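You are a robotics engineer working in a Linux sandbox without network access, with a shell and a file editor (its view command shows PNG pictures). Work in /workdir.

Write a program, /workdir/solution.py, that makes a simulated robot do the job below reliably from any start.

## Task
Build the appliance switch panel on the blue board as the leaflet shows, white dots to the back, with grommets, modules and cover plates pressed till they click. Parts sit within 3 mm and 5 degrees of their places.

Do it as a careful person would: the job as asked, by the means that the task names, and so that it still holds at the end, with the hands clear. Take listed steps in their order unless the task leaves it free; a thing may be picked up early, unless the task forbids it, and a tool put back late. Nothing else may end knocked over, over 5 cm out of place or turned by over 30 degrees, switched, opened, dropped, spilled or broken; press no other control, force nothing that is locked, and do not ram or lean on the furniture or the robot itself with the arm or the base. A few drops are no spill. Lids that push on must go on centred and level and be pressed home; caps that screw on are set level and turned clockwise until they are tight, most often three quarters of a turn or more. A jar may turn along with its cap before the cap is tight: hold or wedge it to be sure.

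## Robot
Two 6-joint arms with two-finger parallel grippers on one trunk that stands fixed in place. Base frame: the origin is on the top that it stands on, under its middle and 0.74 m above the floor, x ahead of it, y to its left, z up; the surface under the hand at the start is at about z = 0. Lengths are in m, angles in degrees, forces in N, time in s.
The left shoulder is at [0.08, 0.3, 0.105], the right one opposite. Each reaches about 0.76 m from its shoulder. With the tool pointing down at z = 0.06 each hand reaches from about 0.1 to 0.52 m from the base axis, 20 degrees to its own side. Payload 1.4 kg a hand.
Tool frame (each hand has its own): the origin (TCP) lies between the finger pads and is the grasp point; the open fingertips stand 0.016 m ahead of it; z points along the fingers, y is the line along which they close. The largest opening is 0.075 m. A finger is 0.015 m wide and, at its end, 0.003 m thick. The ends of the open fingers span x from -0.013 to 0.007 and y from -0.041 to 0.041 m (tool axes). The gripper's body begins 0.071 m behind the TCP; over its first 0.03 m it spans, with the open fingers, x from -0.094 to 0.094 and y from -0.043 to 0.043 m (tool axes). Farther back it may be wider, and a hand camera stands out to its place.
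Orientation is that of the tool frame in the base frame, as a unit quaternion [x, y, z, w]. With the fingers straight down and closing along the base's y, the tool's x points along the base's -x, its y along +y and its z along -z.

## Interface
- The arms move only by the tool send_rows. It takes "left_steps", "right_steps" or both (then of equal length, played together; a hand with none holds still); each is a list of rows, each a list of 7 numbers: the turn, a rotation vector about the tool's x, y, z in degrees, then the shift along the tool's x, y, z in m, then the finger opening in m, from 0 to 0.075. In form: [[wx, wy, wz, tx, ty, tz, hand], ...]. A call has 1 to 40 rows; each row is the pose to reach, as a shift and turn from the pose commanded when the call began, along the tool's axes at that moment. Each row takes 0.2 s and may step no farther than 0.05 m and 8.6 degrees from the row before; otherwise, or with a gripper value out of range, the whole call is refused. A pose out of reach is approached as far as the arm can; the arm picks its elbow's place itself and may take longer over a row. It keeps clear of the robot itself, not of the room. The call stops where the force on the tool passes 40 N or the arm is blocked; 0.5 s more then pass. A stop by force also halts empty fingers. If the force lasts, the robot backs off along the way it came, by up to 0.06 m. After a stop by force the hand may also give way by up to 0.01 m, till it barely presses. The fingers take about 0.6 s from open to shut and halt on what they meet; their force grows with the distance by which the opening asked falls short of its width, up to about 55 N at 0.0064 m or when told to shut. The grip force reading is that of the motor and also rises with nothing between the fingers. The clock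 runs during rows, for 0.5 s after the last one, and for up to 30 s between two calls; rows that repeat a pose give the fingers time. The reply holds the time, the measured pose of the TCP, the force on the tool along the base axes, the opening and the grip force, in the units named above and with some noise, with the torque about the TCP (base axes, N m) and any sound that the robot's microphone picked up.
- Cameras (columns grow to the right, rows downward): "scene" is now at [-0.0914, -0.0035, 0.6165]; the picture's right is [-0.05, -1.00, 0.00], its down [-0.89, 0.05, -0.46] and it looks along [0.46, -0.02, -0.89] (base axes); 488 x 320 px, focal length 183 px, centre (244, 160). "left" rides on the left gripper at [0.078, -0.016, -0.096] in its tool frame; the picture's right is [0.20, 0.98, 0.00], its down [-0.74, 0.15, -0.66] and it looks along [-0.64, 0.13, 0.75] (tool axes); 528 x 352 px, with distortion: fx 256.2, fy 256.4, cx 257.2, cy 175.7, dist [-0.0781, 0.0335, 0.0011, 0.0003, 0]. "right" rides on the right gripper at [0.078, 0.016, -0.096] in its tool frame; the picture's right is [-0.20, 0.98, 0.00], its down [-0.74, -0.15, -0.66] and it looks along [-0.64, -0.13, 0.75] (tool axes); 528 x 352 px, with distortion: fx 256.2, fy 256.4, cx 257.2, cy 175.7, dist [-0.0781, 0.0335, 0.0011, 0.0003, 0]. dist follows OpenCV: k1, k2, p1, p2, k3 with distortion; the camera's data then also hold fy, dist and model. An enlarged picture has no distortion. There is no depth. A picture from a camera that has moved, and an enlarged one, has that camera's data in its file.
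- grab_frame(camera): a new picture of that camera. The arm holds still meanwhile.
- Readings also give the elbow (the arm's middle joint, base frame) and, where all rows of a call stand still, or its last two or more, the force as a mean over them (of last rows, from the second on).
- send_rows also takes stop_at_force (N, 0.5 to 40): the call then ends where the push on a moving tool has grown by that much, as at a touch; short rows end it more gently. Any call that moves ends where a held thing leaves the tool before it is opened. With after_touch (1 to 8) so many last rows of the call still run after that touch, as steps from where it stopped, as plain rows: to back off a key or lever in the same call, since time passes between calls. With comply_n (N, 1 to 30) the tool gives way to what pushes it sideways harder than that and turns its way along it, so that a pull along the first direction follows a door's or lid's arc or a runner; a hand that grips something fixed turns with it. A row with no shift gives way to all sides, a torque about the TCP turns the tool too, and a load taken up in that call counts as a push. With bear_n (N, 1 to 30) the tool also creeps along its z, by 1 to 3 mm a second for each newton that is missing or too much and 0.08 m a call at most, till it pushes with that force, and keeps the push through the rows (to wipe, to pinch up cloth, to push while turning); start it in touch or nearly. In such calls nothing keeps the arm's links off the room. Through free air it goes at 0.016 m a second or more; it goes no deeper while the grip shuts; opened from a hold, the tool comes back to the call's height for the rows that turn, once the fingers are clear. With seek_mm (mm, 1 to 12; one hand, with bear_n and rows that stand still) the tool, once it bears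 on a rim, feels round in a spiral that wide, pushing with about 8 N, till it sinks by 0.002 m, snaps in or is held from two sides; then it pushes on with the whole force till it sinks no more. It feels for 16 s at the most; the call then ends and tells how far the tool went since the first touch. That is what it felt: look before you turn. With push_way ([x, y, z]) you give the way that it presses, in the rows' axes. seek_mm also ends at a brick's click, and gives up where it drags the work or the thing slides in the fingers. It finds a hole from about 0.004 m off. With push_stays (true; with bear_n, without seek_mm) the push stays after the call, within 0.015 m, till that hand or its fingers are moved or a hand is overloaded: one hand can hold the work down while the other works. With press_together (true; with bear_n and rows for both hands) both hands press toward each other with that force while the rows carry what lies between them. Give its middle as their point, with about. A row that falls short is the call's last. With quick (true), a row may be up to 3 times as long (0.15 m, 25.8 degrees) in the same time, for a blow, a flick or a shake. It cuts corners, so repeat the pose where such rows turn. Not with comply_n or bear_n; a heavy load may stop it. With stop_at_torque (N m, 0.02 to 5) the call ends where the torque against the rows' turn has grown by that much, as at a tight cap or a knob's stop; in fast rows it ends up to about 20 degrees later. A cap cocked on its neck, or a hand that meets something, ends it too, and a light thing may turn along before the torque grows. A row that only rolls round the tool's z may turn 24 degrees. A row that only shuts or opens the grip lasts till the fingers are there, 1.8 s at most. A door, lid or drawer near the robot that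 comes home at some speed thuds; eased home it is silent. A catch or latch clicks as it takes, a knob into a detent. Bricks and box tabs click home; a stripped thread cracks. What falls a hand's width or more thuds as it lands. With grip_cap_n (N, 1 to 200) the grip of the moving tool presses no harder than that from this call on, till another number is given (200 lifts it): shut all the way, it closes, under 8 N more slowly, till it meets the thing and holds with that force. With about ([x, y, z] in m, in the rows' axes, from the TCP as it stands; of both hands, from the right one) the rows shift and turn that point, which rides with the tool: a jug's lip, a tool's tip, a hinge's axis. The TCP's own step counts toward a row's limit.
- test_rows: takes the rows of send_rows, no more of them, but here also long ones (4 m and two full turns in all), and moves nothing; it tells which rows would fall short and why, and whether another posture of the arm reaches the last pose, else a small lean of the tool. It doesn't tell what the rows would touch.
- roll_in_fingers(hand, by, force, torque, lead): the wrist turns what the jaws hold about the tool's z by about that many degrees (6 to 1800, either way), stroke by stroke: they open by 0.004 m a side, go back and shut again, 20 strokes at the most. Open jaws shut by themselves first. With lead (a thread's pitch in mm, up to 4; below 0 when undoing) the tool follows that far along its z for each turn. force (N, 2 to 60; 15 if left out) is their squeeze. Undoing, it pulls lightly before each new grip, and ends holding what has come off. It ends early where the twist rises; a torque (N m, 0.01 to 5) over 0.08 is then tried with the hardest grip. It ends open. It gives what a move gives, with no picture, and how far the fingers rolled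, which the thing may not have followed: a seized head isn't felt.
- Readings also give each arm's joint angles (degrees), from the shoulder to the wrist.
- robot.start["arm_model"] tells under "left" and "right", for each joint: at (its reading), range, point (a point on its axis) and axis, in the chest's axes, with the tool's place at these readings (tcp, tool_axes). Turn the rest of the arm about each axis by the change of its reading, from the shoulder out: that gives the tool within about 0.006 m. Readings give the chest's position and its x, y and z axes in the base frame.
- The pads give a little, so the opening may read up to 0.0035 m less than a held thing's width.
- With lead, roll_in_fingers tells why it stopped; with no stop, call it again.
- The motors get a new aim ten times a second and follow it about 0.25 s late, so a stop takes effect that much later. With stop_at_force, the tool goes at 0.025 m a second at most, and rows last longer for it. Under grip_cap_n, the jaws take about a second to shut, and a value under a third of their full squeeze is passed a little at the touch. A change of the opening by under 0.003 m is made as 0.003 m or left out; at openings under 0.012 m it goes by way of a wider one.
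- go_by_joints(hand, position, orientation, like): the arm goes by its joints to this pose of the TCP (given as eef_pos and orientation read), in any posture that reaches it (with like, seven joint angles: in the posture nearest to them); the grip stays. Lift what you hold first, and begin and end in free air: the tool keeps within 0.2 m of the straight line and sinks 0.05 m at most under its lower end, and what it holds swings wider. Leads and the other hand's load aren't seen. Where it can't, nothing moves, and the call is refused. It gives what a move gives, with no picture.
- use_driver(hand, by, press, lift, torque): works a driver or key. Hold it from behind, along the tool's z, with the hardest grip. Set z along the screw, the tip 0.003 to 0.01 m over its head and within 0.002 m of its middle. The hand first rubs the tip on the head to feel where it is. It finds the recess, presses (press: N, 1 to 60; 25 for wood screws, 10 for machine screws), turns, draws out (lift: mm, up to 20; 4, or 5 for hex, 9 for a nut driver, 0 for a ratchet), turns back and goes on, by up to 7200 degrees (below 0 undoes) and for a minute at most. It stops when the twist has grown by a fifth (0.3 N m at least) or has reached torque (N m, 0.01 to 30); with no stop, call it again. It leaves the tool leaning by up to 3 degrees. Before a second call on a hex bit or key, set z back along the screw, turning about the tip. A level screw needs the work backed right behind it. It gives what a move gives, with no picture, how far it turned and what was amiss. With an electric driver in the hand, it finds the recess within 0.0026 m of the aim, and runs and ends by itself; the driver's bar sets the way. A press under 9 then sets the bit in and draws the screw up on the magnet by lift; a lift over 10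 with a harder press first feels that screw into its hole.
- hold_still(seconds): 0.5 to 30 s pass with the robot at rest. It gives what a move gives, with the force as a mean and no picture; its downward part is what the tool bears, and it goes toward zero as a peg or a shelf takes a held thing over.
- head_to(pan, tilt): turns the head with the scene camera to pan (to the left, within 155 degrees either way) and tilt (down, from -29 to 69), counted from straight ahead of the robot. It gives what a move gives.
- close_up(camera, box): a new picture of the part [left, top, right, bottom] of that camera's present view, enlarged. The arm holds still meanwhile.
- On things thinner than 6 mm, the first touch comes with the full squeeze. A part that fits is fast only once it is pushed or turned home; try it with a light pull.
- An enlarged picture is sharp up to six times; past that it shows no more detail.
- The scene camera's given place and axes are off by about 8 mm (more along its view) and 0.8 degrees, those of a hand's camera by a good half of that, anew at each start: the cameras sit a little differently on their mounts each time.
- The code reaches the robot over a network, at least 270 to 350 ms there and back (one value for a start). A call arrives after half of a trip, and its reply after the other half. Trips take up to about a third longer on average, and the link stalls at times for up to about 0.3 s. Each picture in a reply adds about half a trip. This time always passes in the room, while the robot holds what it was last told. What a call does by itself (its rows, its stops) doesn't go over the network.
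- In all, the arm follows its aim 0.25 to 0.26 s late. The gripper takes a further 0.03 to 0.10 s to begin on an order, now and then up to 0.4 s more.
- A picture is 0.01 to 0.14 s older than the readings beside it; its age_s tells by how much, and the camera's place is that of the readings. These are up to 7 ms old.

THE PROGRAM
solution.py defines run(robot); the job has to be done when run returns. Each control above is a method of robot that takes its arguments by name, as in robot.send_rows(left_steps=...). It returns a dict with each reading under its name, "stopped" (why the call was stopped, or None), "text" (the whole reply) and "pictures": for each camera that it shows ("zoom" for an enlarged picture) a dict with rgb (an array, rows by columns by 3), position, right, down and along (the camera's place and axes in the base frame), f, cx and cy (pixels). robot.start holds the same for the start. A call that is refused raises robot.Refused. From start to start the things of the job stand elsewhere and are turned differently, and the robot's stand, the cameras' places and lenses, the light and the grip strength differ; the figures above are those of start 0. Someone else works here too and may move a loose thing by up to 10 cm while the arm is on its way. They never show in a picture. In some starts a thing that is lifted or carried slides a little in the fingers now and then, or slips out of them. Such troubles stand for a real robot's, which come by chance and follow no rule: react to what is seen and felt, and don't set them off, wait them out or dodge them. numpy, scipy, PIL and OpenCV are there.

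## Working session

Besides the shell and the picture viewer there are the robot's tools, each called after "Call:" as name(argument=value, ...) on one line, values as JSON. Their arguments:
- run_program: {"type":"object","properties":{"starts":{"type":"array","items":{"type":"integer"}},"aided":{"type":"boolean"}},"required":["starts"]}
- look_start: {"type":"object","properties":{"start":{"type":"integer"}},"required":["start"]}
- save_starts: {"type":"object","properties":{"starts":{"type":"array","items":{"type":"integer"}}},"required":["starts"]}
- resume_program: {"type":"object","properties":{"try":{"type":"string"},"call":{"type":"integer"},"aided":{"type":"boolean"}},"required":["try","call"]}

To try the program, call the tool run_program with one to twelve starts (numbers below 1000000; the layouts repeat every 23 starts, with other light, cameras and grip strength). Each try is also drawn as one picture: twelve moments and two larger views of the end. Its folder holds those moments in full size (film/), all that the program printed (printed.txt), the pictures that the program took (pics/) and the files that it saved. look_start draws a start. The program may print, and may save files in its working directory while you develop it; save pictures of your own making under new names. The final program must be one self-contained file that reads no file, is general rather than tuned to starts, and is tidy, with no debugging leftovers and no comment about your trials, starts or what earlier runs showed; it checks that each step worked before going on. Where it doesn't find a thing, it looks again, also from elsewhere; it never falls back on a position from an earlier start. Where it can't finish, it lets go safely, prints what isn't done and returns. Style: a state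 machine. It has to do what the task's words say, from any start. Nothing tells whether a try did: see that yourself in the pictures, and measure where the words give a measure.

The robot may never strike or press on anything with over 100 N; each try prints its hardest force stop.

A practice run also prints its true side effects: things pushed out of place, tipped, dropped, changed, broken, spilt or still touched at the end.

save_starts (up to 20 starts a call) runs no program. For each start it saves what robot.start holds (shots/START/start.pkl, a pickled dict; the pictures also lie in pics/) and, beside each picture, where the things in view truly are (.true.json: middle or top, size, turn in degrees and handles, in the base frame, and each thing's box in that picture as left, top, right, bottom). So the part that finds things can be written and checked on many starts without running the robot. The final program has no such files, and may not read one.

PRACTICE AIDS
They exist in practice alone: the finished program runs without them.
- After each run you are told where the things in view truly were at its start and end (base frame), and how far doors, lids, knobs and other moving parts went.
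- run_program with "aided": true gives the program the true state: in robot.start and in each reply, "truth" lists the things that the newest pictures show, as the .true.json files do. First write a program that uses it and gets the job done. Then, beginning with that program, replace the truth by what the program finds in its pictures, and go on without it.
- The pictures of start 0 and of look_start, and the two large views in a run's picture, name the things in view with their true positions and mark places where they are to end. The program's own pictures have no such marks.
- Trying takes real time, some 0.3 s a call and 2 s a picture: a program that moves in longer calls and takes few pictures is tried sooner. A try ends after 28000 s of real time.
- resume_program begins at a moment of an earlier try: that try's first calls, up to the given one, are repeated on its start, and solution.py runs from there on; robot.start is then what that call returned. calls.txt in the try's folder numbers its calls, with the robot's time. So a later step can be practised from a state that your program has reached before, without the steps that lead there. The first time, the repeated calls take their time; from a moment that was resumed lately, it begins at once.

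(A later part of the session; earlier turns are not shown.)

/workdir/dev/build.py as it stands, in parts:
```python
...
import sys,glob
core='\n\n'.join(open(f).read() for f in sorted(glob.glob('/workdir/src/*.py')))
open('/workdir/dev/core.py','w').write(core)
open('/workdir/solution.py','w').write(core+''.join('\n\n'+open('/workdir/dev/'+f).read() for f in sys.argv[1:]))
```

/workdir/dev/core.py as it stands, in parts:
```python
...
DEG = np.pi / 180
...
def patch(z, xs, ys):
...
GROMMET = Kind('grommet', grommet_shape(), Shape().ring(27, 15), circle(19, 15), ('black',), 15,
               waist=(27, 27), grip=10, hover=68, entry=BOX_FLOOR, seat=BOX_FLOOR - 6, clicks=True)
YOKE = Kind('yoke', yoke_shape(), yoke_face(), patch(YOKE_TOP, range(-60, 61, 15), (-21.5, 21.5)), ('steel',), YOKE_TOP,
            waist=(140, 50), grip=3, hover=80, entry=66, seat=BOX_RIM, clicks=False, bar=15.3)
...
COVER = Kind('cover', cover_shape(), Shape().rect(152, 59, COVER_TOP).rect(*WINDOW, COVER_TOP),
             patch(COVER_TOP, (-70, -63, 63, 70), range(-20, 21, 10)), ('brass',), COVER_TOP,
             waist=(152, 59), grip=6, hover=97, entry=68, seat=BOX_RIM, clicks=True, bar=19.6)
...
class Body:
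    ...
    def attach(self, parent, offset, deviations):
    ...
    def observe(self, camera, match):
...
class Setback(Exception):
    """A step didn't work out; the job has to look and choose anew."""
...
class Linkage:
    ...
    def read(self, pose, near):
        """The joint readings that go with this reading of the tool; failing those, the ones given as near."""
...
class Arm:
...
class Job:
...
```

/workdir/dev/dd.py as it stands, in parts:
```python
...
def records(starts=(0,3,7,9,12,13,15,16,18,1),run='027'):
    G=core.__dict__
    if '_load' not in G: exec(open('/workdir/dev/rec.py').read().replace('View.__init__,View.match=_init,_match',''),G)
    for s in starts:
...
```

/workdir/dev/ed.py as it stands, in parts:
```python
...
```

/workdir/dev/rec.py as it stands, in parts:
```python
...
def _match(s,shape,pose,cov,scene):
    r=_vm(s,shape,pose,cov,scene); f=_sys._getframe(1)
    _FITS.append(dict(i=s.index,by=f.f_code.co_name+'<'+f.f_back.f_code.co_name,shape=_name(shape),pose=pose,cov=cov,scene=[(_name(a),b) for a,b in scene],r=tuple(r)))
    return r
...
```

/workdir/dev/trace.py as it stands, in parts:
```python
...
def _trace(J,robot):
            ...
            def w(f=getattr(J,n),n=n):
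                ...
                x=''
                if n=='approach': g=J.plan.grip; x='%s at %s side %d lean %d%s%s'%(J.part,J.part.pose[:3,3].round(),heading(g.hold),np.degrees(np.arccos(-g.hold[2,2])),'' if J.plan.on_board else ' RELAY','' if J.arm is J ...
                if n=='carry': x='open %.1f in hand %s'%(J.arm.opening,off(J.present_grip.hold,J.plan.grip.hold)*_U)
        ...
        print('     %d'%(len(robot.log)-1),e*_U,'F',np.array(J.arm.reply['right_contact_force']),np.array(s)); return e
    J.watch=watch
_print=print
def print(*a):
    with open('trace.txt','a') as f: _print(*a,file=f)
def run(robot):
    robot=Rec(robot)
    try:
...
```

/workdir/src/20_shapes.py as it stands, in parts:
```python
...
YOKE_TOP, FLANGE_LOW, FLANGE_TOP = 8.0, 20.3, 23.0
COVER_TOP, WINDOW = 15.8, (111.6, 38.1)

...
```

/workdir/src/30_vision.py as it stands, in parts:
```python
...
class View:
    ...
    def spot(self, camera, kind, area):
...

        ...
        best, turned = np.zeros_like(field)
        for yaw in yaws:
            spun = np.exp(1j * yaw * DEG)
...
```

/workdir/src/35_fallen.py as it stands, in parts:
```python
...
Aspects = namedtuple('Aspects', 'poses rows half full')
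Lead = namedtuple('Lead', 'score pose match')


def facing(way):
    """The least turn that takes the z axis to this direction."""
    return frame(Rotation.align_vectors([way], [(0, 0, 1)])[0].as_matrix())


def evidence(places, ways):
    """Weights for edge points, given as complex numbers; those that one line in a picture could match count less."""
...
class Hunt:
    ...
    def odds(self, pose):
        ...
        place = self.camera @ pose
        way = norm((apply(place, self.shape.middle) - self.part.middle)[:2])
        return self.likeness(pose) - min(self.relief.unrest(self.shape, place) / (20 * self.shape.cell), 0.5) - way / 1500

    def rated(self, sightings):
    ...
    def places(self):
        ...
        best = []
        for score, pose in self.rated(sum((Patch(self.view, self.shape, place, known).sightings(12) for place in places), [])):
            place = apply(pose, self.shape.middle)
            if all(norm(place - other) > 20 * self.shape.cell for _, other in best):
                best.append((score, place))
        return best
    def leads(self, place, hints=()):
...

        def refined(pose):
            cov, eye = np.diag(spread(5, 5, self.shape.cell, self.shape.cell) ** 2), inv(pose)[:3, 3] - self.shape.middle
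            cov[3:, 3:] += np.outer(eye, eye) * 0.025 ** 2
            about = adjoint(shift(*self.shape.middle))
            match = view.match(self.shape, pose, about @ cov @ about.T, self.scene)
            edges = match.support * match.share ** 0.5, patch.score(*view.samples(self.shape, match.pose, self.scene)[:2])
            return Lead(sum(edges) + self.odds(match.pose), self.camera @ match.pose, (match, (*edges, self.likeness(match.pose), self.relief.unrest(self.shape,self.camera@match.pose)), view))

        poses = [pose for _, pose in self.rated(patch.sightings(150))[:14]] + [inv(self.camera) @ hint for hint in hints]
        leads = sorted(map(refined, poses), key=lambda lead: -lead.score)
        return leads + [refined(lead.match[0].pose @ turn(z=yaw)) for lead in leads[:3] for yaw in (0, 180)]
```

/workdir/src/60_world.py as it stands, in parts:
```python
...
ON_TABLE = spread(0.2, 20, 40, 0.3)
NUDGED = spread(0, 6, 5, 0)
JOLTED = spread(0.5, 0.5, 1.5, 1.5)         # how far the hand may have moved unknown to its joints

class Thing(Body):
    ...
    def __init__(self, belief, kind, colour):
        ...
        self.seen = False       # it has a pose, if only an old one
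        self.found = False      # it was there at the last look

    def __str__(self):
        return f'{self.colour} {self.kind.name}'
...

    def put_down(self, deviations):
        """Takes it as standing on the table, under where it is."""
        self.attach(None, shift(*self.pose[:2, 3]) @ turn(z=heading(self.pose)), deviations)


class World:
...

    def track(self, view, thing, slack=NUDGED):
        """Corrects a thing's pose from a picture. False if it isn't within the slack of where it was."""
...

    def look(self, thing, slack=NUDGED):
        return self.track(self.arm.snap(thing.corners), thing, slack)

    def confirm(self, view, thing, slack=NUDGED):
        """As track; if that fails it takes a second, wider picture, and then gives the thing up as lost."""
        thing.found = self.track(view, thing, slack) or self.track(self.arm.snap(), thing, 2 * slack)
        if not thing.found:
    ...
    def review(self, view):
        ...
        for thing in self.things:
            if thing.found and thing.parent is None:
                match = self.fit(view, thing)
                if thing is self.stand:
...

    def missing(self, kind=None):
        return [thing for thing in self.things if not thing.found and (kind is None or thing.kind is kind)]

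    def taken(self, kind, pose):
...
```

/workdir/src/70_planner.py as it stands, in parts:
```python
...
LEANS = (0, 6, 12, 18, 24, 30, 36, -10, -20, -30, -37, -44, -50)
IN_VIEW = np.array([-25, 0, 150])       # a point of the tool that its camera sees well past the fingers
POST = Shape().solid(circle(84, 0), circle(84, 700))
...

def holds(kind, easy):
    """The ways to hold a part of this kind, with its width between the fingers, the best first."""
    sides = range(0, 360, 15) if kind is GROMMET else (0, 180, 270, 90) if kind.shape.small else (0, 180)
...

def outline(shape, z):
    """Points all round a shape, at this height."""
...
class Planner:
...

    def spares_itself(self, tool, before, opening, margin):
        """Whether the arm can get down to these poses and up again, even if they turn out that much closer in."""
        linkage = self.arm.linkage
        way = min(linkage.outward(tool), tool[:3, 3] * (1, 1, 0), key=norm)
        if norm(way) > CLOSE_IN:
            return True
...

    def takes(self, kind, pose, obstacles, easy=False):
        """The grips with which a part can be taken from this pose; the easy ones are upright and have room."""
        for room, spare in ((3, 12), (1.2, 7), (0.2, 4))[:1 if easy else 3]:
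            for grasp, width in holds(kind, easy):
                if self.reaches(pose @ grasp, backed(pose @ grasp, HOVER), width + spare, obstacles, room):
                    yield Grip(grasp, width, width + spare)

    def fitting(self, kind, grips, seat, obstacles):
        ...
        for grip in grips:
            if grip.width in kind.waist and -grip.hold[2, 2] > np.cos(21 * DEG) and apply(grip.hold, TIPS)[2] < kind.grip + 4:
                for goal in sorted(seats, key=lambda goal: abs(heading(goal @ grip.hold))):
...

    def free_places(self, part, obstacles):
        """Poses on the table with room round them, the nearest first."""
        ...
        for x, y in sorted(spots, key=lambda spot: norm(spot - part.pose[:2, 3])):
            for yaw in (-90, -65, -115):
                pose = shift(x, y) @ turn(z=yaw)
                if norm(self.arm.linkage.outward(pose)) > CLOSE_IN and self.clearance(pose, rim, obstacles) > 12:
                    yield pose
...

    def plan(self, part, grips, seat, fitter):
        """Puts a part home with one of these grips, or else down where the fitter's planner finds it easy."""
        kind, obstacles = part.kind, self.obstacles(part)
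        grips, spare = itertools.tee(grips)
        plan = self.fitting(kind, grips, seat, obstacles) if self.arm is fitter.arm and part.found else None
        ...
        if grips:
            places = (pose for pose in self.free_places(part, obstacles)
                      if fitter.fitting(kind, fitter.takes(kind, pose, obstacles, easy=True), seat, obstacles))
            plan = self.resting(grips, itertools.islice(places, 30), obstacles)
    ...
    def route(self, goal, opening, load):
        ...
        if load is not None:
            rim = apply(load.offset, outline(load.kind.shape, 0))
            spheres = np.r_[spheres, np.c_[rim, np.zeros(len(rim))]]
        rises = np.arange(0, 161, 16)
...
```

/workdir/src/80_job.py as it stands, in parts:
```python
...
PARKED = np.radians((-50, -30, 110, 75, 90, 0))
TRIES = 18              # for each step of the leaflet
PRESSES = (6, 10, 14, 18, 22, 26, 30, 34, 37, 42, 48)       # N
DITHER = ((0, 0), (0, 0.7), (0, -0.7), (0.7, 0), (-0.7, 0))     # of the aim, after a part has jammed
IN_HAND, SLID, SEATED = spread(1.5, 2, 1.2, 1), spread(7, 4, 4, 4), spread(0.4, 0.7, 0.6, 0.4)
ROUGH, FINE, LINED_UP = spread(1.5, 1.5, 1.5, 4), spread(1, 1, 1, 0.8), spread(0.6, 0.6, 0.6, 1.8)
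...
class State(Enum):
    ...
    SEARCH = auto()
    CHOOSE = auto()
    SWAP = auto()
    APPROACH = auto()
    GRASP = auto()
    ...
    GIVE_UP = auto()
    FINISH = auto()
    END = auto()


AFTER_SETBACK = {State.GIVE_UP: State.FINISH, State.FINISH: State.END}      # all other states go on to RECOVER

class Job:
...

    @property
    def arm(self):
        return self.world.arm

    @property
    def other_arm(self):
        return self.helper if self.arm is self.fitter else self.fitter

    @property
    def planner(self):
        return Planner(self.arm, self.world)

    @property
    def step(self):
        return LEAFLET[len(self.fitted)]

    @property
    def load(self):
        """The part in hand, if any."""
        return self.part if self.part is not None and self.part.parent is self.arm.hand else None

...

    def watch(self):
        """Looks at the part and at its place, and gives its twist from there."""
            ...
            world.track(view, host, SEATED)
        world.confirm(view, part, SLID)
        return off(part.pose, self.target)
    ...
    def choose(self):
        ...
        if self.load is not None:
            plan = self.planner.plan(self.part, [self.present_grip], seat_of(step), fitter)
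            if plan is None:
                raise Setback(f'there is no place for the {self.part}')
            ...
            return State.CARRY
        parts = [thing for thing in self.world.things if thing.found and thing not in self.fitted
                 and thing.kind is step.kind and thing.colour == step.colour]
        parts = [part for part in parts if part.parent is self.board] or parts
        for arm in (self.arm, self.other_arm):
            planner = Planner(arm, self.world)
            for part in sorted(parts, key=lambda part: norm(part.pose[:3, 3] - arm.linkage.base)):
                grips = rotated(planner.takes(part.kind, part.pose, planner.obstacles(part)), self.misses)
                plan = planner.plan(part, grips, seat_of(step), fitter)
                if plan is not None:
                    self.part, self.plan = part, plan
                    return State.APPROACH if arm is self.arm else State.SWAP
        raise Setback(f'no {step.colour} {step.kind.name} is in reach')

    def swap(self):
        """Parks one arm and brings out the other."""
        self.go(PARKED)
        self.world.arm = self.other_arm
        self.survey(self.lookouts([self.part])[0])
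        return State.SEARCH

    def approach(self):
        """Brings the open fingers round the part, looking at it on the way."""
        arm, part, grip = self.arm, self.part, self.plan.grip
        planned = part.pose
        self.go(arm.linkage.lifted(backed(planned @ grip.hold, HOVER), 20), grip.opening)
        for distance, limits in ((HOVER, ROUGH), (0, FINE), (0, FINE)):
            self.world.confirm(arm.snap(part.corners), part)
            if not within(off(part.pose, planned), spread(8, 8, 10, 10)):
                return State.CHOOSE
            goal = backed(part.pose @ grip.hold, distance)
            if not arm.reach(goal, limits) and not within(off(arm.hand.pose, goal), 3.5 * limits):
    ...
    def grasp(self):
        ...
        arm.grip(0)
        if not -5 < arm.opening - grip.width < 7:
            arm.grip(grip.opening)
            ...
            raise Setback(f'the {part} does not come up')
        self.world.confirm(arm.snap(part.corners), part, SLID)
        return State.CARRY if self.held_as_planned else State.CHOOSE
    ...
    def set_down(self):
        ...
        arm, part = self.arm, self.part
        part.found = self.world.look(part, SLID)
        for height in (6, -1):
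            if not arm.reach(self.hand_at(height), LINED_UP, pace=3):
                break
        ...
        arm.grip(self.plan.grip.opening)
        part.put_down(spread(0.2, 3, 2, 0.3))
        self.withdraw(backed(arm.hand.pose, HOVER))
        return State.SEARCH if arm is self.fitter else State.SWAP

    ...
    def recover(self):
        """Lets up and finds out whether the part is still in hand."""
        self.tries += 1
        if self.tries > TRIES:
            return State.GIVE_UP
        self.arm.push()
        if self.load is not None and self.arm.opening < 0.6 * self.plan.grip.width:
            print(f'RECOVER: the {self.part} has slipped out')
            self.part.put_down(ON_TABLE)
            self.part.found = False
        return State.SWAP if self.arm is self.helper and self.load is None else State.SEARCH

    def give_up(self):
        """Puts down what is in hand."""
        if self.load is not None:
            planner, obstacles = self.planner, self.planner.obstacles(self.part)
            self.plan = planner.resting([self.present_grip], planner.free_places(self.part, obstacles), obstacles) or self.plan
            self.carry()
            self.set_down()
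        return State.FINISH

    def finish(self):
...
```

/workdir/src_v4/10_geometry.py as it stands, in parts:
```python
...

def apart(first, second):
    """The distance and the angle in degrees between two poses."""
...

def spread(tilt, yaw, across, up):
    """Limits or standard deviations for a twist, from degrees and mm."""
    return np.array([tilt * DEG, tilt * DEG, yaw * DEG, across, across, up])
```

```bash
cd /workdir && cp -r src src_v5 && cat > /tmp/e.py <<'E'
import sys; sys.path.insert(0,'/workdir/dev')
from ed import sub
# geometry
sub('10_geometry.py','''def apart(first, second):''','''def tilt(pose):
    """The angle of the pose's z axis from the upright, in degrees."""
    return np.arccos(np.clip(pose[2, 2], -1, 1)) / DEG


def facing(way):
    """The least turn that takes the z axis to this direction."""
    return frame(Rotation.align_vectors([way], [(0, 0, 1)])[0].as_matrix())


def apart(first, second):''')
sub('10_geometry.py','''def spread(tilt, yaw, across, up):
    """Limits or standard deviations for a twist, from degrees and mm."""
    return np.array([tilt * DEG, tilt * DEG, yaw * DEG, across, across, up])''','''def spread(lean, yaw, across, up):
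    """Limits or standard deviations for a twist, from degrees and mm."""
    return np.array([lean * DEG, lean * DEG, yaw * DEG, across, across, up])''')
sub('20_shapes.py','COVER_TOP, WINDOW = 15.8, (111.6, 38.1)','COVER_TOP, COVER_WALL, WINDOW = 15.8, 3.0, (111.6, 38.1)')
# fallen
f='35_fallen.py'
sub(f,'''def facing(way):
    """The least turn that takes the z axis to this direction."""
    return frame(Rotation.align_vectors([way], [(0, 0, 1)])[0].as_matrix())


''','')
sub(f,'''Lead = namedtuple('Lead', 'score pose match')
''','''Lead = namedtuple('Lead', 'score pose match')
NO_LEAD = Lead(0.0, None, None)
CLEAR, FAINT = 1.7, 1.42        # scores of leads
''')
sub(f,'''        way = norm((apply(place, self.shape.middle) - self.part.middle)[:2])
        return self.likeness(pose) - min(self.relief.unrest(self.shape, place) / (20 * self.shape.cell), 0.5) - way / 1500
''','''        way = norm((apply(place, self.shape.middle) - self.part.middle)[:2]) * self.part.seen
        return self.likeness(pose) - min(self.relief.unrest(self.shape, place) / (20 * self.shape.cell), 0.5) - min(way / 1500, 0.15)
''')
sub(f,'''        for score, pose in self.rated(sum(''','''        for _, pose in self.rated(sum(''')
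sub(f,'''            if all(norm(place - other) > 20 * self.shape.cell for _, other in best):
                best.append((score, place))''','''            if all(norm(place - other) > 20 * self.shape.cell for other in best):
                best.append(place)''')
s=open('/workdir/src/'+f).read()
s=s[:s.index('        def refined(pose):')]+'''        def refined(pose):
            if self.part.kind is YOKE and tilt(self.camera @ pose) > 90:        # its two faces look alike
                pose = pose @ shift(z=YOKE_TOP) @ turn(x=180)
            cov, eye = np.diag(spread(5, 5, self.shape.cell, self.shape.cell) ** 2), inv(pose)[:3, 3] - self.shape.middle
            cov[3:, 3:] += np.outer(eye, eye) * 0.025 ** 2
            about = adjoint(shift(*self.shape.middle))
            match = view.match(self.shape, pose, about @ cov @ about.T, self.scene)
            edges = match.support * match.share ** 0.5 + patch.score(*view.samples(self.shape, match.pose, self.scene)[:2])
            return Lead(edges + self.odds(match.pose), self.camera @ match.pose, match)

        poses = [pose for _, pose in self.rated(patch.sightings(150))[:14]]
        leads = sorted(map(refined, [*poses, *hints]), key=lambda lead: -lead.score)
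        return leads + [refined(lead.match.pose @ turn(z=yaw)) for lead in leads[:3] for yaw in (0, 180)]

    def lead(self):
        """The best that shows at the likeliest places and where the part is thought to be."""
        hint = inv(self.camera) @ self.part.pose
        leads = [lead for place in self.places()[:3] for lead in self.leads(place)]
        for place in apply(hint, self.shape.middle[None]):
            if self.view.shows(place[None], self.scene[:1])[0]:
                leads += self.leads(place, [hint])
        return max([NO_LEAD, *leads], key=lambda lead: lead.score)
'''
s=s.replace('''        for place in apply(hint, self.shape.middle[None]):
            if self.view.shows(place[None], self.scene[:1])[0]:
                leads += self.leads(place, [hint])
''','''        place = apply(hint, self.shape.middle)
        if self.view.shows(place[None], self.scene[:1]).all():
            leads += self.leads(place, [hint])
''')
open('/workdir/src/'+f,'w').write(s)
# world
f='60_world.py'
sub(f,'''NUDGED = spread(0, 6, 5, 0)
''','''ANYHOW = spread(20, 20, 40, 40)
NUDGED, SLID = spread(0, 6, 5, 0), spread(7, 4, 4, 4)
''')
sub(f,'''        self.found = False      # it was there at the last look
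''','''        self.found = False      # it was there at the last look
        self.fallen = False     # it may lie any way up, or on other things
''')
sub(f,'''    def put_down(self, deviations):
        """Takes it as standing on the table, under where it is."""
        self.attach(None, shift(*self.pose[:2, 3]) @ turn(z=heading(self.pose)), deviations)
''','''    @property
    def slack(self):
        """How far it may have moved since the last look."""
        return NUDGED if self.parent is None and not self.fallen else SLID

    def put_down(self, deviations):
        """Takes it as standing on the table, under where it is."""
        self.attach(None, shift(*self.middle[:2]) @ turn(z=heading(self.pose)), deviations)

    def lose(self):
        """Takes it as fallen somewhere near."""
        self.put_down(ON_TABLE)
        self.found, self.fallen = False, True

    def bears_out(self, lead):
        """Whether a lead shows it where it is thought to be, and the same way up."""
        if lead.score < FAINT:
            return False
        return norm(apply(lead.pose, self.kind.shape.middle) - self.middle) < 12 and tilt(inv(self.pose) @ lead.pose) < 15
''')
sub(f,'def track(self, view, thing, slack=NUDGED):','def track(self, view, thing, slack):')
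sub(f,'''    def look(self, thing, slack=NUDGED):
        return self.track(self.arm.snap(thing.corners), thing, slack)

    def confirm(self, view, thing, slack=NUDGED):''','''    def look(self, thing):
        return self.track(self.arm.snap(thing.corners), thing, thing.slack)

    def confirm(self, view, thing):''')
sub(f,'self.track(view, thing, slack) or self.track(self.arm.snap(), thing, 2 * slack)','self.track(view, thing, thing.slack) or self.track(self.arm.snap(), thing, 2 * thing.slack)')
sub(f,'''            if thing.found and thing.parent is None:
                match''','''            if thing.found and thing.parent is None and not thing.fallen:
                match''')
sub(f,'''    def missing(self, kind=None):
        return [thing for thing in self.things if not thing.found and (kind is None or thing.kind is kind)]
''','''    def follow(self, part, lead):
        """Takes a lead, for the time being, for how a fallen part lies."""
        part.attach(None, lead.pose, ANYHOW)
        part.observe(self.arm.camera, lead.match._replace(cov=lead.match.cov + np.diag(spread(2, 2, 3, 3) ** 2)))
        part.seen = True

    def reclaim(self, part):
        """Takes a fallen part as found; it is no longer fallen if it stands upright on the table and shows its face."""
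        if np.abs(part.corners - part.kind.shape.corners)[:, 2].max() < 6:
            part.fallen = False
            self.identify(part.kind, inv(self.arm.camera.pose) @ shift(*part.middle[:2]) @ turn(z=heading(part.pose) % 180 - 180))
        part.fallen, part.found = not part.found, True

    def missing(self, kind=None):
        """The things that should stand somewhere on the table."""
        return [thing for thing in self.things if not (thing.found or thing.fallen) and (kind is None or thing.kind is kind)]
''')
# planner
f='70_planner.py'
sub(f,'''IN_VIEW =''','''STEEPEST = 56           # the most that the hand leans to take a fallen part
MARGINS = ((3, 12), (1.2, 7), (0.2, 4))     # the room round the hand, and how much wider than the part it opens
IN_VIEW =''')
sub(f,'def holds(kind, easy):\n    """The ways to hold a part of this kind, with its width between the fingers, the best first."""','def holds(kind, easy=False):\n    """The ways to hold a standing part, with its width between the fingers, the best first; the easy ones are upright."""')
sub(f,'''def outline(shape, z):''','''def handles(kind):
    """The boxes by which a part can be held any way up: for each its pose, with y from finger to finger, and its size."""
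    x, y, z = *2 * kind.shape.extent, kind.top
    if kind.shape.small:
        yaws = range(30, 180, 30) if kind is GROMMET else (90,)
        boxes = [(turn(), (x, y, z)), (turn(x=90), (x, z, y))] + [(turn(z=yaw), (y, x, z)) for yaw in yaws]
    else:
        boxes = [(shift(along), (40, y, z)) for along in (0, -45, 45)]
        boxes += [(shift(end * (x - COVER_WALL) / 2) @ turn(z=90), (y, COVER_WALL, z)) for end in (-1, 1) if kind is COVER]
    return [(raised(pose, z / 2), np.array(size)) for pose, size in boxes]


def odd_holds(kind, pose):
    """As holds, for a part that lies at this pose. The best need little lean to take it and to right it, and bite deep."""
    ways = [(lean_of(grasp) / 2 - 10, grasp, width) for grasp, width in holds(kind)]
    for (box, size), side, angle in itertools.product(handles(kind), (0, 180), range(0, 360, 15)):
        axes = turn(y=angle) @ turn(z=side)
        depth = 0.5 / np.abs(axes[:3, 2] / size).max()      # of the box's middle, along the fingers
        ways += [(cost, box @ axes @ shift(z=bite - depth - FINGERTIP), size[1])
                 for cost, bite in ((0, min(depth + 4, 20)), (12, 10), (30, 5))]
    left_over = 90 * (tilt(pose) > 125)         # what lies on its head is first turned on its side
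    ways.sort(key=lambda way: way[0] + max(lean_of(pose @ way[1]), lean_of(way[1]) - left_over))
    return [(grasp, width) for _, grasp, width in ways if lean_of(pose @ grasp) < STEEPEST]


def attitudes(shape, grasp):
    """The poses in which a part held so can meet the table: upright, or on a corner with neither finger over the other."""
    for up in [np.array([0, 0, 1])] + [-(grasp @ turn(y=lean))[:3, 2] for lean in range(-75, 76, 15)]:
        corner = shape.corners[np.argmin(shape.corners @ up)]
        yield shift(*corner[:2]) @ inv(facing(up)) @ shift(*-corner)


def lean_of(tool):
    return 180 - tilt(tool)


def outline(shape, z):''')
sub(f,'''    def takes(self, kind, pose, obstacles, easy=False):
        """The grips with which a part can be taken from this pose; the easy ones are upright and have room."""
        for room, spare in ((3, 12), (1.2, 7), (0.2, 4))[:1 if easy else 3]:
            for grasp, width in holds(kind, easy):
                if self.reaches(pose @ grasp, backed(pose @ grasp, HOVER), width + spare, obstacles, room):
                    yield Grip(grasp, width, width + spare)
''','''    def takes(self, ways, pose, obstacles, margins=MARGINS):
        """The grips, of these ways to hold it, with which a part can be taken from this pose."""
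        for (room, spare), (grasp, width) in itertools.product(margins, ways):
            if self.reaches(pose @ grasp, backed(pose @ grasp, HOVER), width + spare, obstacles, room):
                yield Grip(grasp, width, width + spare)

    def grips(self, part):
        """The grips with which a part can be taken from where it is."""
        kind, pose, obstacles = part.kind, part.pose, self.obstacles(part)
        if part.fallen:
            return self.takes(odd_holds(kind, pose), pose, obstacles + [(kind.shape, inv(pose), -2)])
        return self.takes(holds(kind), pose, obstacles)
''')
sub(f,'''grip.width in kind.waist and -grip.hold[2, 2] > np.cos(21 * DEG) and''','''grip.width in kind.waist and lean_of(grip.hold) < 21 and''')
sub(f,'''    def free_places(self, part, obstacles):''','''    def free_places(self, part, obstacles, yaws=(-90, -65, -115), room=12):''')
sub(f,'''            for yaw in (-90, -65, -115):''','''            for yaw in yaws:''')
sub(f,'''self.clearance(pose, rim, obstacles) > 12:''','''self.clearance(pose, rim, obstacles) > room:''')
sub(f,'''    def plan(self, part, grips, seat, fitter):
        """Puts a part home with one of these grips, or else down where the fitter's planner finds it easy."""
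        kind, obstacles = part.kind, self.obstacles(part)
''','''    def righting(self, part, grips, fitter):
        """A plan that puts a part down as nearly upright as can be, well within the fitter's reach, or None."""
        obstacles, camera = self.obstacles(part), self.arm.camera.offset
        ways = [(tilt(pose) + 2 * rank, grip, pose) for rank, grip in enumerate(itertools.islice(grips, 16))
                for pose in attitudes(part.kind.shape, grip.hold)
                if self.clearance(pose @ grip.hold, hand_spheres(grip.opening, camera), []) > 1.2]
        places = self.free_places(part, obstacles, sorted(range(-240, 91, 30), key=lambda yaw: abs(yaw + 90)), room=25)
        places = sorted(places, key=lambda place: abs(norm(fitter.arm.linkage.outward(place)) - 300) // 40)[:300]
        plans = (self.resting([grip], (place @ pose for place in places), obstacles)
                 for _, grip, pose in sorted(ways, key=lambda way: way[0]))
        return next(filter(None, plans), None)

    def plan(self, part, grips, seat, fitter):
        """Puts a part home with one of these grips, or else down where the fitter's planner finds it easy."""
        if part.fallen:
            return self.righting(part, grips, fitter)
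        kind, obstacles = part.kind, self.obstacles(part)
''')
sub(f,'''            places = (pose for pose in self.free_places(part, obstacles)
                      if fitter.fitting(kind, fitter.takes(kind, pose, obstacles, easy=True), seat, obstacles))''','''            easy = holds(kind, easy=True)
            places = (pose for pose in self.free_places(part, obstacles)
                      if fitter.fitting(kind, fitter.takes(easy, pose, obstacles, MARGINS[:1]), seat, obstacles))''')
sub(f,'''            rim = apply(load.offset, outline(load.kind.shape, 0))
''','''            rim = apply(load.offset, np.r_[outline(load.kind.shape, 0), outline(load.kind.shape, load.kind.top)])
''')
# job
f='80_job.py'
sub(f,'TRIES = 18 ','TRIES = 30 ')
sub(f,'IN_HAND, SLID, SEATED = spread(1.5, 2, 1.2, 1), spread(7, 4, 4, 4), spread(0.4, 0.7, 0.6, 0.4)','IN_HAND, SEATED = spread(1.5, 2, 1.2, 1), spread(0.4, 0.7, 0.6, 0.4)')
sub(f,'''    CHOOSE = auto()
''','''    CHOOSE = auto()
    HUNT = auto()
''')
sub(f,'''    FINISH = auto()
''','''    LET_GO = auto()
    FINISH = auto()
''')
sub(f,'''AFTER_SETBACK = {State.GIVE_UP: State.FINISH, State.FINISH: State.END}      # all other states go on to RECOVER''','''# All other states go on to RECOVER.
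AFTER_SETBACK = {State.GIVE_UP: State.LET_GO, State.LET_GO: State.FINISH, State.FINISH: State.END}''')
sub(f,'''    def watch(self):''','''    def viewpoints(self, part):
        """The places from which to look for a fallen part, but for where the arm stands."""
        stops = (self.planner.vantages(part) if part.seen else []) + self.lookouts([part])
        return [stop for stop in stops if np.abs(stop - self.arm.joints).max() > 20 * DEG]

    def sight(self, stop):
        """The best lead to the fallen part from this place."""
        try:
            self.go(stop)
        except NoWay:
            return NO_LEAD
        return Hunt(self.world, self.part).lead()

    def watch(self):''')
sub(f,'world.confirm(view, part, SLID)','world.confirm(view, part)')
sub(f,'self.world.confirm(arm.snap(part.corners), part, SLID)','self.world.confirm(arm.snap(part.corners), part)')
sub(f,'''            plan = self.planner.plan(self.part, [self.present_grip], seat_of(step), fitter)
''','''            grips = [self.present_grip]
            plan = self.planner.plan(self.part, grips, seat_of(step), fitter) or self.planner.righting(self.part, grips, fitter)
''')
sub(f,'''        parts = [thing for thing in self.world.things if thing.found and thing not in self.fitted
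                 and thing.kind is step.kind and thing.colour == step.colour]
        parts = [part for part in parts if part.parent is self.board] or parts
        for arm in (self.arm, self.other_arm):
            planner = Planner(arm, self.world)
            for part in sorted(parts, key=lambda part: norm(part.pose[:3, 3] - arm.linkage.base)):
                grips = rotated(planner.takes(part.kind, part.pose, planner.obstacles(part)), self.misses)
                plan = planner.plan(part, grips, seat_of(step), fitter)
                if plan is not None:
                    self.part, self.plan = part, plan
                    return State.APPROACH if arm is self.arm else State.SWAP
        raise Setback(f'no {step.colour} {step.kind.name} is in reach')
''','''        parts = [thing for thing in self.world.things
                 if thing not in self.fitted and thing.kind is step.kind and thing.colour == step.colour]
        parts = [part for part in parts if part.fallen or part.parent is self.board] or parts
        for arm in (self.arm, self.other_arm):
            planner = Planner(arm, self.world)
            for part in sorted(parts, key=lambda part: norm(part.pose[:3, 3] - arm.linkage.base)):
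                plan = part.found and planner.plan(part, rotated(planner.grips(part), self.misses), seat_of(step), fitter)
                if plan:
                    self.part, self.plan = part, plan
                    return State.APPROACH if arm is self.arm else State.SWAP
        self.part = min(parts, key=lambda part: part.found)
        return State.HUNT

    def hunt(self):
        """Looks for a part that may have fallen, near by and then all round, till two views agree on how it lies."""
        part, world = self.part, self.world
        part.lose()
        last_seen = part.pose
        for least, stop in itertools.product((CLEAR, FAINT), self.viewpoints(part)):
            lead = self.sight(stop)
            if lead.score > least:
                world.follow(part, lead)
                if any(part.bears_out(self.sight(other)) for other in self.viewpoints(part)[:2]) and world.look(part):
                    world.reclaim(part)
                    return State.SEARCH
                part.attach(None, last_seen, ON_TABLE)
        part.fallen = False
        self.tries += TRIES // 4
        raise Setback(f'the {part} is not to be found')
''')
sub(f,'if not -5 < arm.opening - grip.width < 7:','if not -5 - 4 * part.fallen < arm.opening - grip.width < 7:')
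sub(f,'''        part.found = self.world.look(part, SLID)
        for height in (6, -1):
''','''        part.found = self.world.look(part)
        for height in np.arange(-1, max(off(part.pose, self.target)[5] - 5, 7), 7)[::-1]:
''')
sub(f,'''        part.put_down(spread(0.2, 3, 2, 0.3))
        self.withdraw(backed(arm.hand.pose, HOVER))
''','''        if part.fallen or tilt(part.pose) > 10:
            part.lose()
        else:
            part.put_down(spread(0.2, 3, 2, 0.3))
        self.withdraw(backed(arm.hand.pose, HOVER))
''')
sub(f,'''        """Lets up and finds out whether the part is still in hand."""
        self.tries += 1
        if self.tries > TRIES:
            return State.GIVE_UP
        self.arm.push()
        if self.load is not None and self.arm.opening < 0.6 * self.plan.grip.width:
            print(f'RECOVER: the {self.part} has slipped out')
            self.part.put_down(ON_TABLE)
            self.part.found = False
        return''','''        """Lets up and finds out whether the part is still in hand; one that is missed again and again may have fallen."""
        self.tries += 1
        if self.load is not None and self.arm.opening < 0.6 * self.plan.grip.width - 2:
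            print(f'RECOVER: the {self.part} has slipped out')
            self.part.lose()
        elif self.load is None and self.misses > 1:
            self.part.lose()
        if self.tries > TRIES:
            return State.GIVE_UP
        self.arm.push()
        return''')
sub(f,'''        """Puts down what is in hand."""
        if self.load is not None:
            planner, obstacles = self.planner, self.planner.obstacles(self.part)
            self.plan = planner.resting([self.present_grip], planner.free_places(self.part, obstacles), obstacles) or self.plan
            self.carry()
            self.set_down()
        return State.FINISH
''','''        """Takes what is in hand to a free place, if it can."""
        plan = self.load and self.planner.righting(self.part, [self.present_grip], self.planner)
        if plan:
            self.plan = plan
            self.carry()
        return State.LET_GO

    def let_go(self):
        """Puts what is in hand straight down."""
        if self.load is not None:
            self.plan = Plan(self.present_grip, raised(self.part.pose, -self.part.corners[:, 2].min()), False)
            self.set_down()
        return State.FINISH
''')
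E
python3 /tmp/e.py && python3 dev/build.py rec.py opt.py trace.py && cat > dev/r1.py <<'E'
"""offline righting plans on the drop data"""
from h1 import *
from lay import descr
import os
half=int(sys.argv[1]); R=list(records()); fn='/workdir/cache/leads%d.pkl'%half; C=pickle.load(open(fn,'rb')) if os.path.exists(fn) else {}
for n in range(0,len(R),3):
    if n//3%2!=half: continue
    key=R[n]['key']
    if key not in C:
        C[key]=None
        for k in (0,1):
            J,part,T,P=setup(R[n+k])
            for t in J.world.things: t.fallen=False
            l=Hunt(J.world,part).lead()
            if l.score>1.6: C[key]=(k,l.pose); break
        pickle.dump(C,open(fn,'wb'))
    if C[key] is None: continue
    J,part,T,P=setup(R[n+C[key][0]])
    for t in J.world.things: t.fallen=False
    part.attach(None,C[key][1],np.zeros(6)); part.found=part.fallen=True; Pl=J.planner; t0=time.time()
    G=list(itertools.islice(Pl.grips(part),16)); t1=time.time(); p=Pl.righting(part,G,Pl); t2=time.time()
    o='NONE' if p is None else 'w%.0f o+%.0f pick %.0f put %.0f -> tilt %.0f at %s rank %d'%(p.grip.width,p.grip.opening-p.grip.width,lean_of(part.pose@p.grip.hold),lean_of(p.goal@p.grip.hold),tilt(p.goal),p.goal[:2,3].round(),[g is p.grip for g in G].index(True))
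    print(key,part.kind.name,'t%.0f'%tilt(part.pose),part.middle.round(),len(G),o,'%.0fs %.0fs'%(t1-t0,t2-t1),flush=True)
E
cd dev; export OMP_NUM_THREADS=1; (timeout 570 python3 r1.py 0 > /tmp/f0 2>&1 & timeout 570 python3 r1.py 1 > /tmp/f1 2>&1; wait); cat /tmp/f0 /tmp/f1
```

```text
0:561 yoke t1 [358. -69.  59.] 16 NONE 1s 2s
3:234 yoke t29 [286. -26.  38.] 16 NONE 1s 2s
3:395 switch t1 [ 391. -111.   76.] 16 NONE 0s 2s
3:552 switch t86 [ 455. -309.   12.] 16 NONE 0s 1s
7:212 switch t89 [ 459. -187.   15.] 16 NONE 2s 2s
7:363 carrier t111 [ 277. -149.   70.] 16 NONE 2s 1s
9:266 switch t1 [ 374. -146.   40.] 16 NONE 0s 1s
9:423 switch t78 [ 293. -288.   15.] 16 NONE 1s 1s
12:268 grommet t71 [ 356. -148.   35.] 16 NONE 3s 1s
12:420 fuse t47 [ 298. -113.   65.] 16 NONE 0s 1s
13:199 switch t1 [354. -91.  65.] 16 NONE 1s 1s
13:366 cover t179 [502. -77.   6.] 11 NONE 5s 1s
15:366 blank t33 [ 317. -151.   76.] 16 NONE 1s 1s
15:519 carrier t43 [ 330. -224.   33.] 2 NONE 4s 1s
15:672 cover t180 [ 480. -133.    5.] 16 NONE 2s 1s
15:832 cover t166 [ 453. -124.   23.] 16 NONE 3s 1s
16:223 yoke t28 [266. -13.  37.] 16 NONE 1s 1s
16:373 switch t79 [ 267. -305.   18.] 16 NONE 1s 1s
16:532 cover t180 [ 493. -119.    5.] 16 NONE 3s 1s
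18:519 fuse t179 [ 522. -108.   19.] 13 NONE 2s 1s
18:678 carrier t81 [ 279. -120.   67.] 16 NONE 1s 1s
18:839 cover t21 [440. -44.  17.] 6 NONE 7s 1s
1:572 carrier t177 [ 276. -341.   11.] 16 NONE 0s 1s
1:730 carrier t1 [ 276. -407.   12.] 16 NONE 0s 1s
3:155 yoke t0 [ 369. -119.   60.] 16 NONE 2s 1s
3:312 switch t34 [ 373. -161.   65.] 16 NONE 2s 2s
3:627 fuse t83 [ 298. -168.   40.] 0 NONE 3s 1s
7:287 switch t90 [ 459. -187.   15.] 16 NONE 2s 2s
9:184 switch t1 [307. -95.  64.] 16 NONE 1s 2s
9:345 fuse t86 [ 228. -112.   36.] 11 NONE 2s 1s
9:498 carrier t0 [ 244. -172.   34.] 16 NONE 3s 2s
12:345 grommet t27 [ 338. -126.   37.] 16 NONE 8s 2s
12:496 switch t87 [ 254. -256.   12.] 16 NONE 2s 1s
13:279 switch t0 [ 198. -277.   18.] 16 NONE 1s 1s
13:448 fuse t79 [ 257. -280.   18.] 16 NONE 3s 1s
15:444 fuse t34 [ 321. -203.   76.] 16 NONE 1s 2s
15:595 fuse t33 [ 321. -203.   76.] 16 NONE 1s 1s
15:750 carrier t1 [ 229. -220.   31.] 16 NONE 4s 2s
16:144 yoke t24 [ 372. -122.   53.] 6 NONE 5s 1s
16:298 blank t0 [ 328. -121.   74.] 16 NONE 0s 1s
16:448 switch t85 [ 523. -185.   13.] 8 NONE 3s 2s
18:597 carrier t178 [ 234. -150.   35.] 16 NONE 1s 1s
18:759 fuse t0 [ 304. -146.   82.] 16 NONE 0s 1s
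18:917 fuse t79 [ 228. -371.   18.] 16 NONE 1s 2s
1:650 carrier t179 [ 277. -341.   12.] 16 NONE 1s 1s
```

```bash
cd /workdir && cat > /tmp/e.py <<'E'
import sys; sys.path.insert(0,'/workdir/dev')
from ed import sub
f='70_planner.py'
sub(f,'self.clearance(pose, rim, obstacles) > room:','self.clearance(pose, rim, obstacles, floor=-np.inf) > room:')
sub(f,'room=25)','room=20)')
E
python3 /tmp/e.py && python3 dev/build.py rec.py opt.py trace.py; cd dev; export OMP_NUM_THREADS=1; (timeout 570 python3 r1.py 0 > /tmp/f0 2>&1 & timeout 570 python3 r1.py 1 > /tmp/f1 2>&1; wait); cat /tmp/f0 /tmp/f1
```

```text
0:561 yoke t1 [358. -69.  59.] 16 w50 o+12 pick 1 put 0 -> tilt 0 at [ 210. -480.] rank 0 1s 2s
3:234 yoke t29 [286. -26.  38.] 16 w50 o+12 pick 14 put 15 -> tilt 0 at [180.   0.] rank 0 1s 2s
3:395 switch t1 [ 391. -111.   76.] 16 w36 o+12 pick 1 put 0 -> tilt 0 at [ 390. -270.] rank 0 0s 2s
3:552 switch t86 [ 455. -309.   12.] 16 w36 o+12 pick 36 put 50 -> tilt 0 at [ 270. -480.] rank 1 0s 2s
7:212 switch t89 [ 459. -187.   15.] 16 w42 o+4 pick 44 put 45 -> tilt 0 at [ 270. -480.] rank 14 2s 2s
7:363 carrier t111 [ 277. -149.   70.] 16 w28 o+4 pick 33 put 45 -> tilt 45 at [ 271. -479.] rank 12 2s 2s
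9:266 switch t1 [ 374. -146.   40.] 16 w36 o+12 pick 1 put 0 -> tilt 0 at [ 360. -330.] rank 0 0s 2s
9:423 switch t78 [ 293. -288.   15.] 16 w27 o+12 pick 18 put 45 -> tilt 15 at [210.  -0.] rank 0 1s 2s
12:268 grommet t71 [ 356. -148.   35.] 16 w27 o+12 pick 35 put 37 -> tilt 0 at [ 270. -450.] rank 0 4s 1s
12:420 fuse t47 [ 298. -113.   65.] 16 w36 o+12 pick 27 put 20 -> tilt 0 at [ 360. -390.] rank 0 0s 1s
13:199 switch t1 [354. -91.  65.] 16 w36 o+12 pick 1 put 0 -> tilt 0 at [210.   0.] rank 0 0s 1s
13:366 cover t179 [502. -77.   6.] 11 w3 o+12 pick 31 put 45 -> tilt 105 at [ 281. -461.] rank 0 5s 1s
15:366 blank t33 [ 317. -151.   76.] 16 w27 o+12 pick 5 put 30 -> tilt 0 at [ 390. -300.] rank 0 1s 1s
15:519 carrier t43 [ 330. -224.   33.] 2 w22 o+7 pick 51 put 45 -> tilt 90 at [ 331. -331.] rank 0 3s 2s
15:672 cover t180 [ 480. -133.    5.] 16 w59 o+12 pick 30 put 75 -> tilt 75 at [ 358. -311.] rank 0 2s 2s
15:832 cover t166 [ 453. -124.   23.] 16 w59 o+12 pick 37 put 45 -> tilt 105 at [ 470. -300.] rank 0 4s 2s
16:223 yoke t28 [266. -13.  37.] 16 w50 o+12 pick 13 put 15 -> tilt 0 at [180.   0.] rank 0 1s 2s
16:373 switch t79 [ 267. -305.   18.] 16 w27 o+12 pick 19 put 45 -> tilt 15 at [ 330. -300.] rank 0 1s 1s
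16:532 cover t180 [ 493. -119.    5.] 16 w59 o+12 pick 30 put 75 -> tilt 75 at [ 152. -529.] rank 1 3s 2s
18:519 fuse t179 [ 522. -108.   19.] 13 w27 o+12 pick 30 put 45 -> tilt 105 at [ 354. -310.] rank 0 2s 1s
18:678 carrier t81 [ 279. -120.   67.] 16 w22 o+12 pick 19 put 30 -> tilt 90 at [ 331. -239.] rank 0 1s 1s
18:839 cover t21 [440. -44.  17.] 6 w20 o+12 pick 3 put 24 -> tilt 0 at [ 390. -270.] rank 0 11s 1s
1:572 carrier t177 [ 276. -341.   11.] 16 w28 o+12 pick 45 put 45 -> tilt 90 at [ 330. -333.] rank 0 1s 2s
1:730 carrier t1 [ 276. -407.   12.] 16 w28 o+12 pick 1 put 0 -> tilt 0 at [ 300. -420.] rank 0 0s 2s
3:155 yoke t0 [ 369. -119.   60.] 16 w50 o+12 pick 0 put 0 -> tilt 0 at [ 270. -480.] rank 0 3s 2s
3:312 switch t34 [ 373. -161.   65.] 16 w27 o+12 pick 37 put 45 -> tilt 0 at [180. -60.] rank 0 1s 1s
3:627 fuse t83 [ 298. -168.   40.] 0 NONE 2s 1s
7:287 switch t90 [ 459. -187.   15.] 16 w42 o+4 pick 45 put 45 -> tilt 0 at [ 270. -480.] rank 14 2s 2s
9:184 switch t1 [307. -95.  64.] 16 w36 o+12 pick 1 put 0 -> tilt 0 at [210.   0.] rank 0 0s 1s
9:345 fuse t86 [ 228. -112.   36.] 11 w35 o+7 pick 30 put 30 -> tilt 90 at [213.  -6.] rank 0 2s 2s
9:498 carrier t0 [ 244. -172.   34.] 16 w18 o+12 pick 18 put 18 -> tilt 0 at [210.   0.] rank 0 3s 2s
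12:345 grommet t27 [ 338. -126.   37.] 16 w27 o+12 pick 32 put 12 -> tilt 0 at [ 300. -450.] rank 0 8s 1s
12:496 switch t87 [ 254. -256.   12.] 16 w37 o+12 pick 15 put 15 -> tilt 90 at [ 337. -270.] rank 0 2s 1s
13:279 switch t0 [ 198. -277.   18.] 16 w36 o+12 pick 0 put 0 -> tilt 0 at [ 300. -450.] rank 0 1s 1s
13:448 fuse t79 [ 257. -280.   18.] 16 w27 o+7 pick 19 put 45 -> tilt 15 at [ 270. -480.] rank 5 2s 1s
15:444 fuse t34 [ 321. -203.   76.] 16 w27 o+12 pick 12 put 30 -> tilt 0 at [ 330. -300.] rank 0 1s 1s
15:595 fuse t33 [ 321. -203.   76.] 16 w27 o+12 pick 12 put 30 -> tilt 0 at [ 330. -300.] rank 0 1s 1s
15:750 carrier t1 [ 229. -220.   31.] 16 w28 o+12 pick 45 put 45 -> tilt 0 at [ 330. -300.] rank 0 3s 1s
16:144 yoke t24 [ 372. -122.   53.] 6 w15 o+7 pick 24 put 36 -> tilt 0 at [240.  30.] rank 0 5s 1s
16:298 blank t0 [ 328. -121.   74.] 16 w36 o+12 pick 0 put 0 -> tilt 0 at [180. -60.] rank 0 0s 2s
16:448 switch t85 [ 523. -185.   13.] 8 w42 o+12 pick 25 put 45 -> tilt 15 at [180. -90.] rank 0 2s 2s
18:597 carrier t178 [ 234. -150.   35.] 16 w28 o+12 pick 47 put 45 -> tilt 90 at [ 330. -363.] rank 0 1s 2s
18:759 fuse t0 [ 304. -146.   82.] 16 w36 o+12 pick 0 put 0 -> tilt 0 at [ 330. -240.] rank 0 0s 1s
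18:917 fuse t79 [ 228. -371.   18.] 16 w27 o+12 pick 34 put 45 -> tilt 0 at [ 300. -420.] rank 0 1s 1s
1:650 carrier t179 [ 277. -341.   12.] 16 w28 o+12 pick 45 put 45 -> tilt 90 at [ 324. -341.] rank 0 1s 1s
1:807 cover t155 [479. -24.  18.] 5 w3 o+12 pick 20 put 60 -> tilt 75 at [232. -30.] rank 0 6s 1s
```

```bash
cd /workdir && cat > /tmp/e.py <<'E'
import sys; sys.path.insert(0,'/workdir/dev')
from ed import sub
f='70_planner.py'
sub(f,'STEEPEST = 56 ','STEEPEST = 62 ')
sub(f,'''        places = sorted(places, key=lambda place: abs(norm(fitter.arm.linkage.outward(place)) - 300) // 40)[:300]
''','''        places = sorted(places, key=lambda place: abs(norm(fitter.from_robot(place)) - 300) // 40)[:300]
''')
sub(f,'''    def spares_itself(self''','''    def from_robot(self, pose):
        """The level vector to this pose from the arm's foot or the head's post, whichever is nearer."""
        return min(self.arm.linkage.outward(pose), pose[:3, 3] * (1, 1, 0), key=norm)

    def spares_itself(self''')
sub(f,'''        linkage = self.arm.linkage
        way = min(linkage.outward(tool), tool[:3, 3] * (1, 1, 0), key=norm)
''','''        linkage, way = self.arm.linkage, self.from_robot(tool)
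''')
sub('dev/rec.py',"    _FITS.append(dict(","    if f.f_code.co_name!='refined': _FITS.append(dict(")
sub('dev/trace.py',"'' if J.arm is J.fitter else ' LEFT')","'' if J.arm is J.fitter else ' LEFT')+(' FALLEN t%.0f w%.0f pick%.0f put%.0f ->t%.0f %s'%(tilt(J.part.pose),g.width,lean_of(J.part.pose@g.hold),lean_of(J.plan.goal@g.hold),tilt(J.plan.goal),J.plan.goal[:2,3].round()) if J.part.fallen else '')")
sub('dev/trace.py',"    J.watch=watch\n","""    J.watch=watch
    def sight(stop,f=J.sight):
        l=f(stop); print('L%d %.2f'%(len(robot.log)-1,l.score)+('' if l.pose is None else ' %d,%d,%d t%.0f'%(*apply(l.pose,J.part.kind.shape.middle),tilt(l.pose)))); return l
    J.sight=sight
    if '_meddle' in globals(): _meddle(J,robot)
""")
E
python3 /tmp/e.py; cat > dev/drop2.py <<'E'
_DROPS=5
def _meddle(J,robot):
    seed=int(abs(robot.start['right_joint angles'][1])*10+abs(robot.start['head pan, tilt'][0])*100); rng=np.random.default_rng(seed)
    steps={int(rng.choice(g)) for g in ([0,1,2,3],[4,5,6,7],[8,9,10,11],[12,13,14],[15,16])}
    if _RESUME: steps={s for s in steps if s>len(J.fitted)}
    def carry(f=J.carry):
        n=len(J.fitted)
        if n in steps and J.plan.on_board:
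            steps.discard(n); a=J.arm; k=J.part.kind
            up,on=J.planner.route(J.hand_at(k.hover-k.seat),0,J.part); a.travel(up,20); u=rng.uniform(.05,1.0); j0=a.joints
            a.travel([j0+(on[0]-j0)*u],20)
            a.asked=J.plan.grip.width+12; a.send([a.aim]*2+[a.aim@shift(*rng.normal(size=2)*4,0)]); a.grip(0)
            raise Setback('DROP %s'%J.part.middle.round())
        return f()
    J.carry=carry
E
python3 dev/build.py rec.py opt.py trace.py drop2.py
```

```text
(no output)
```

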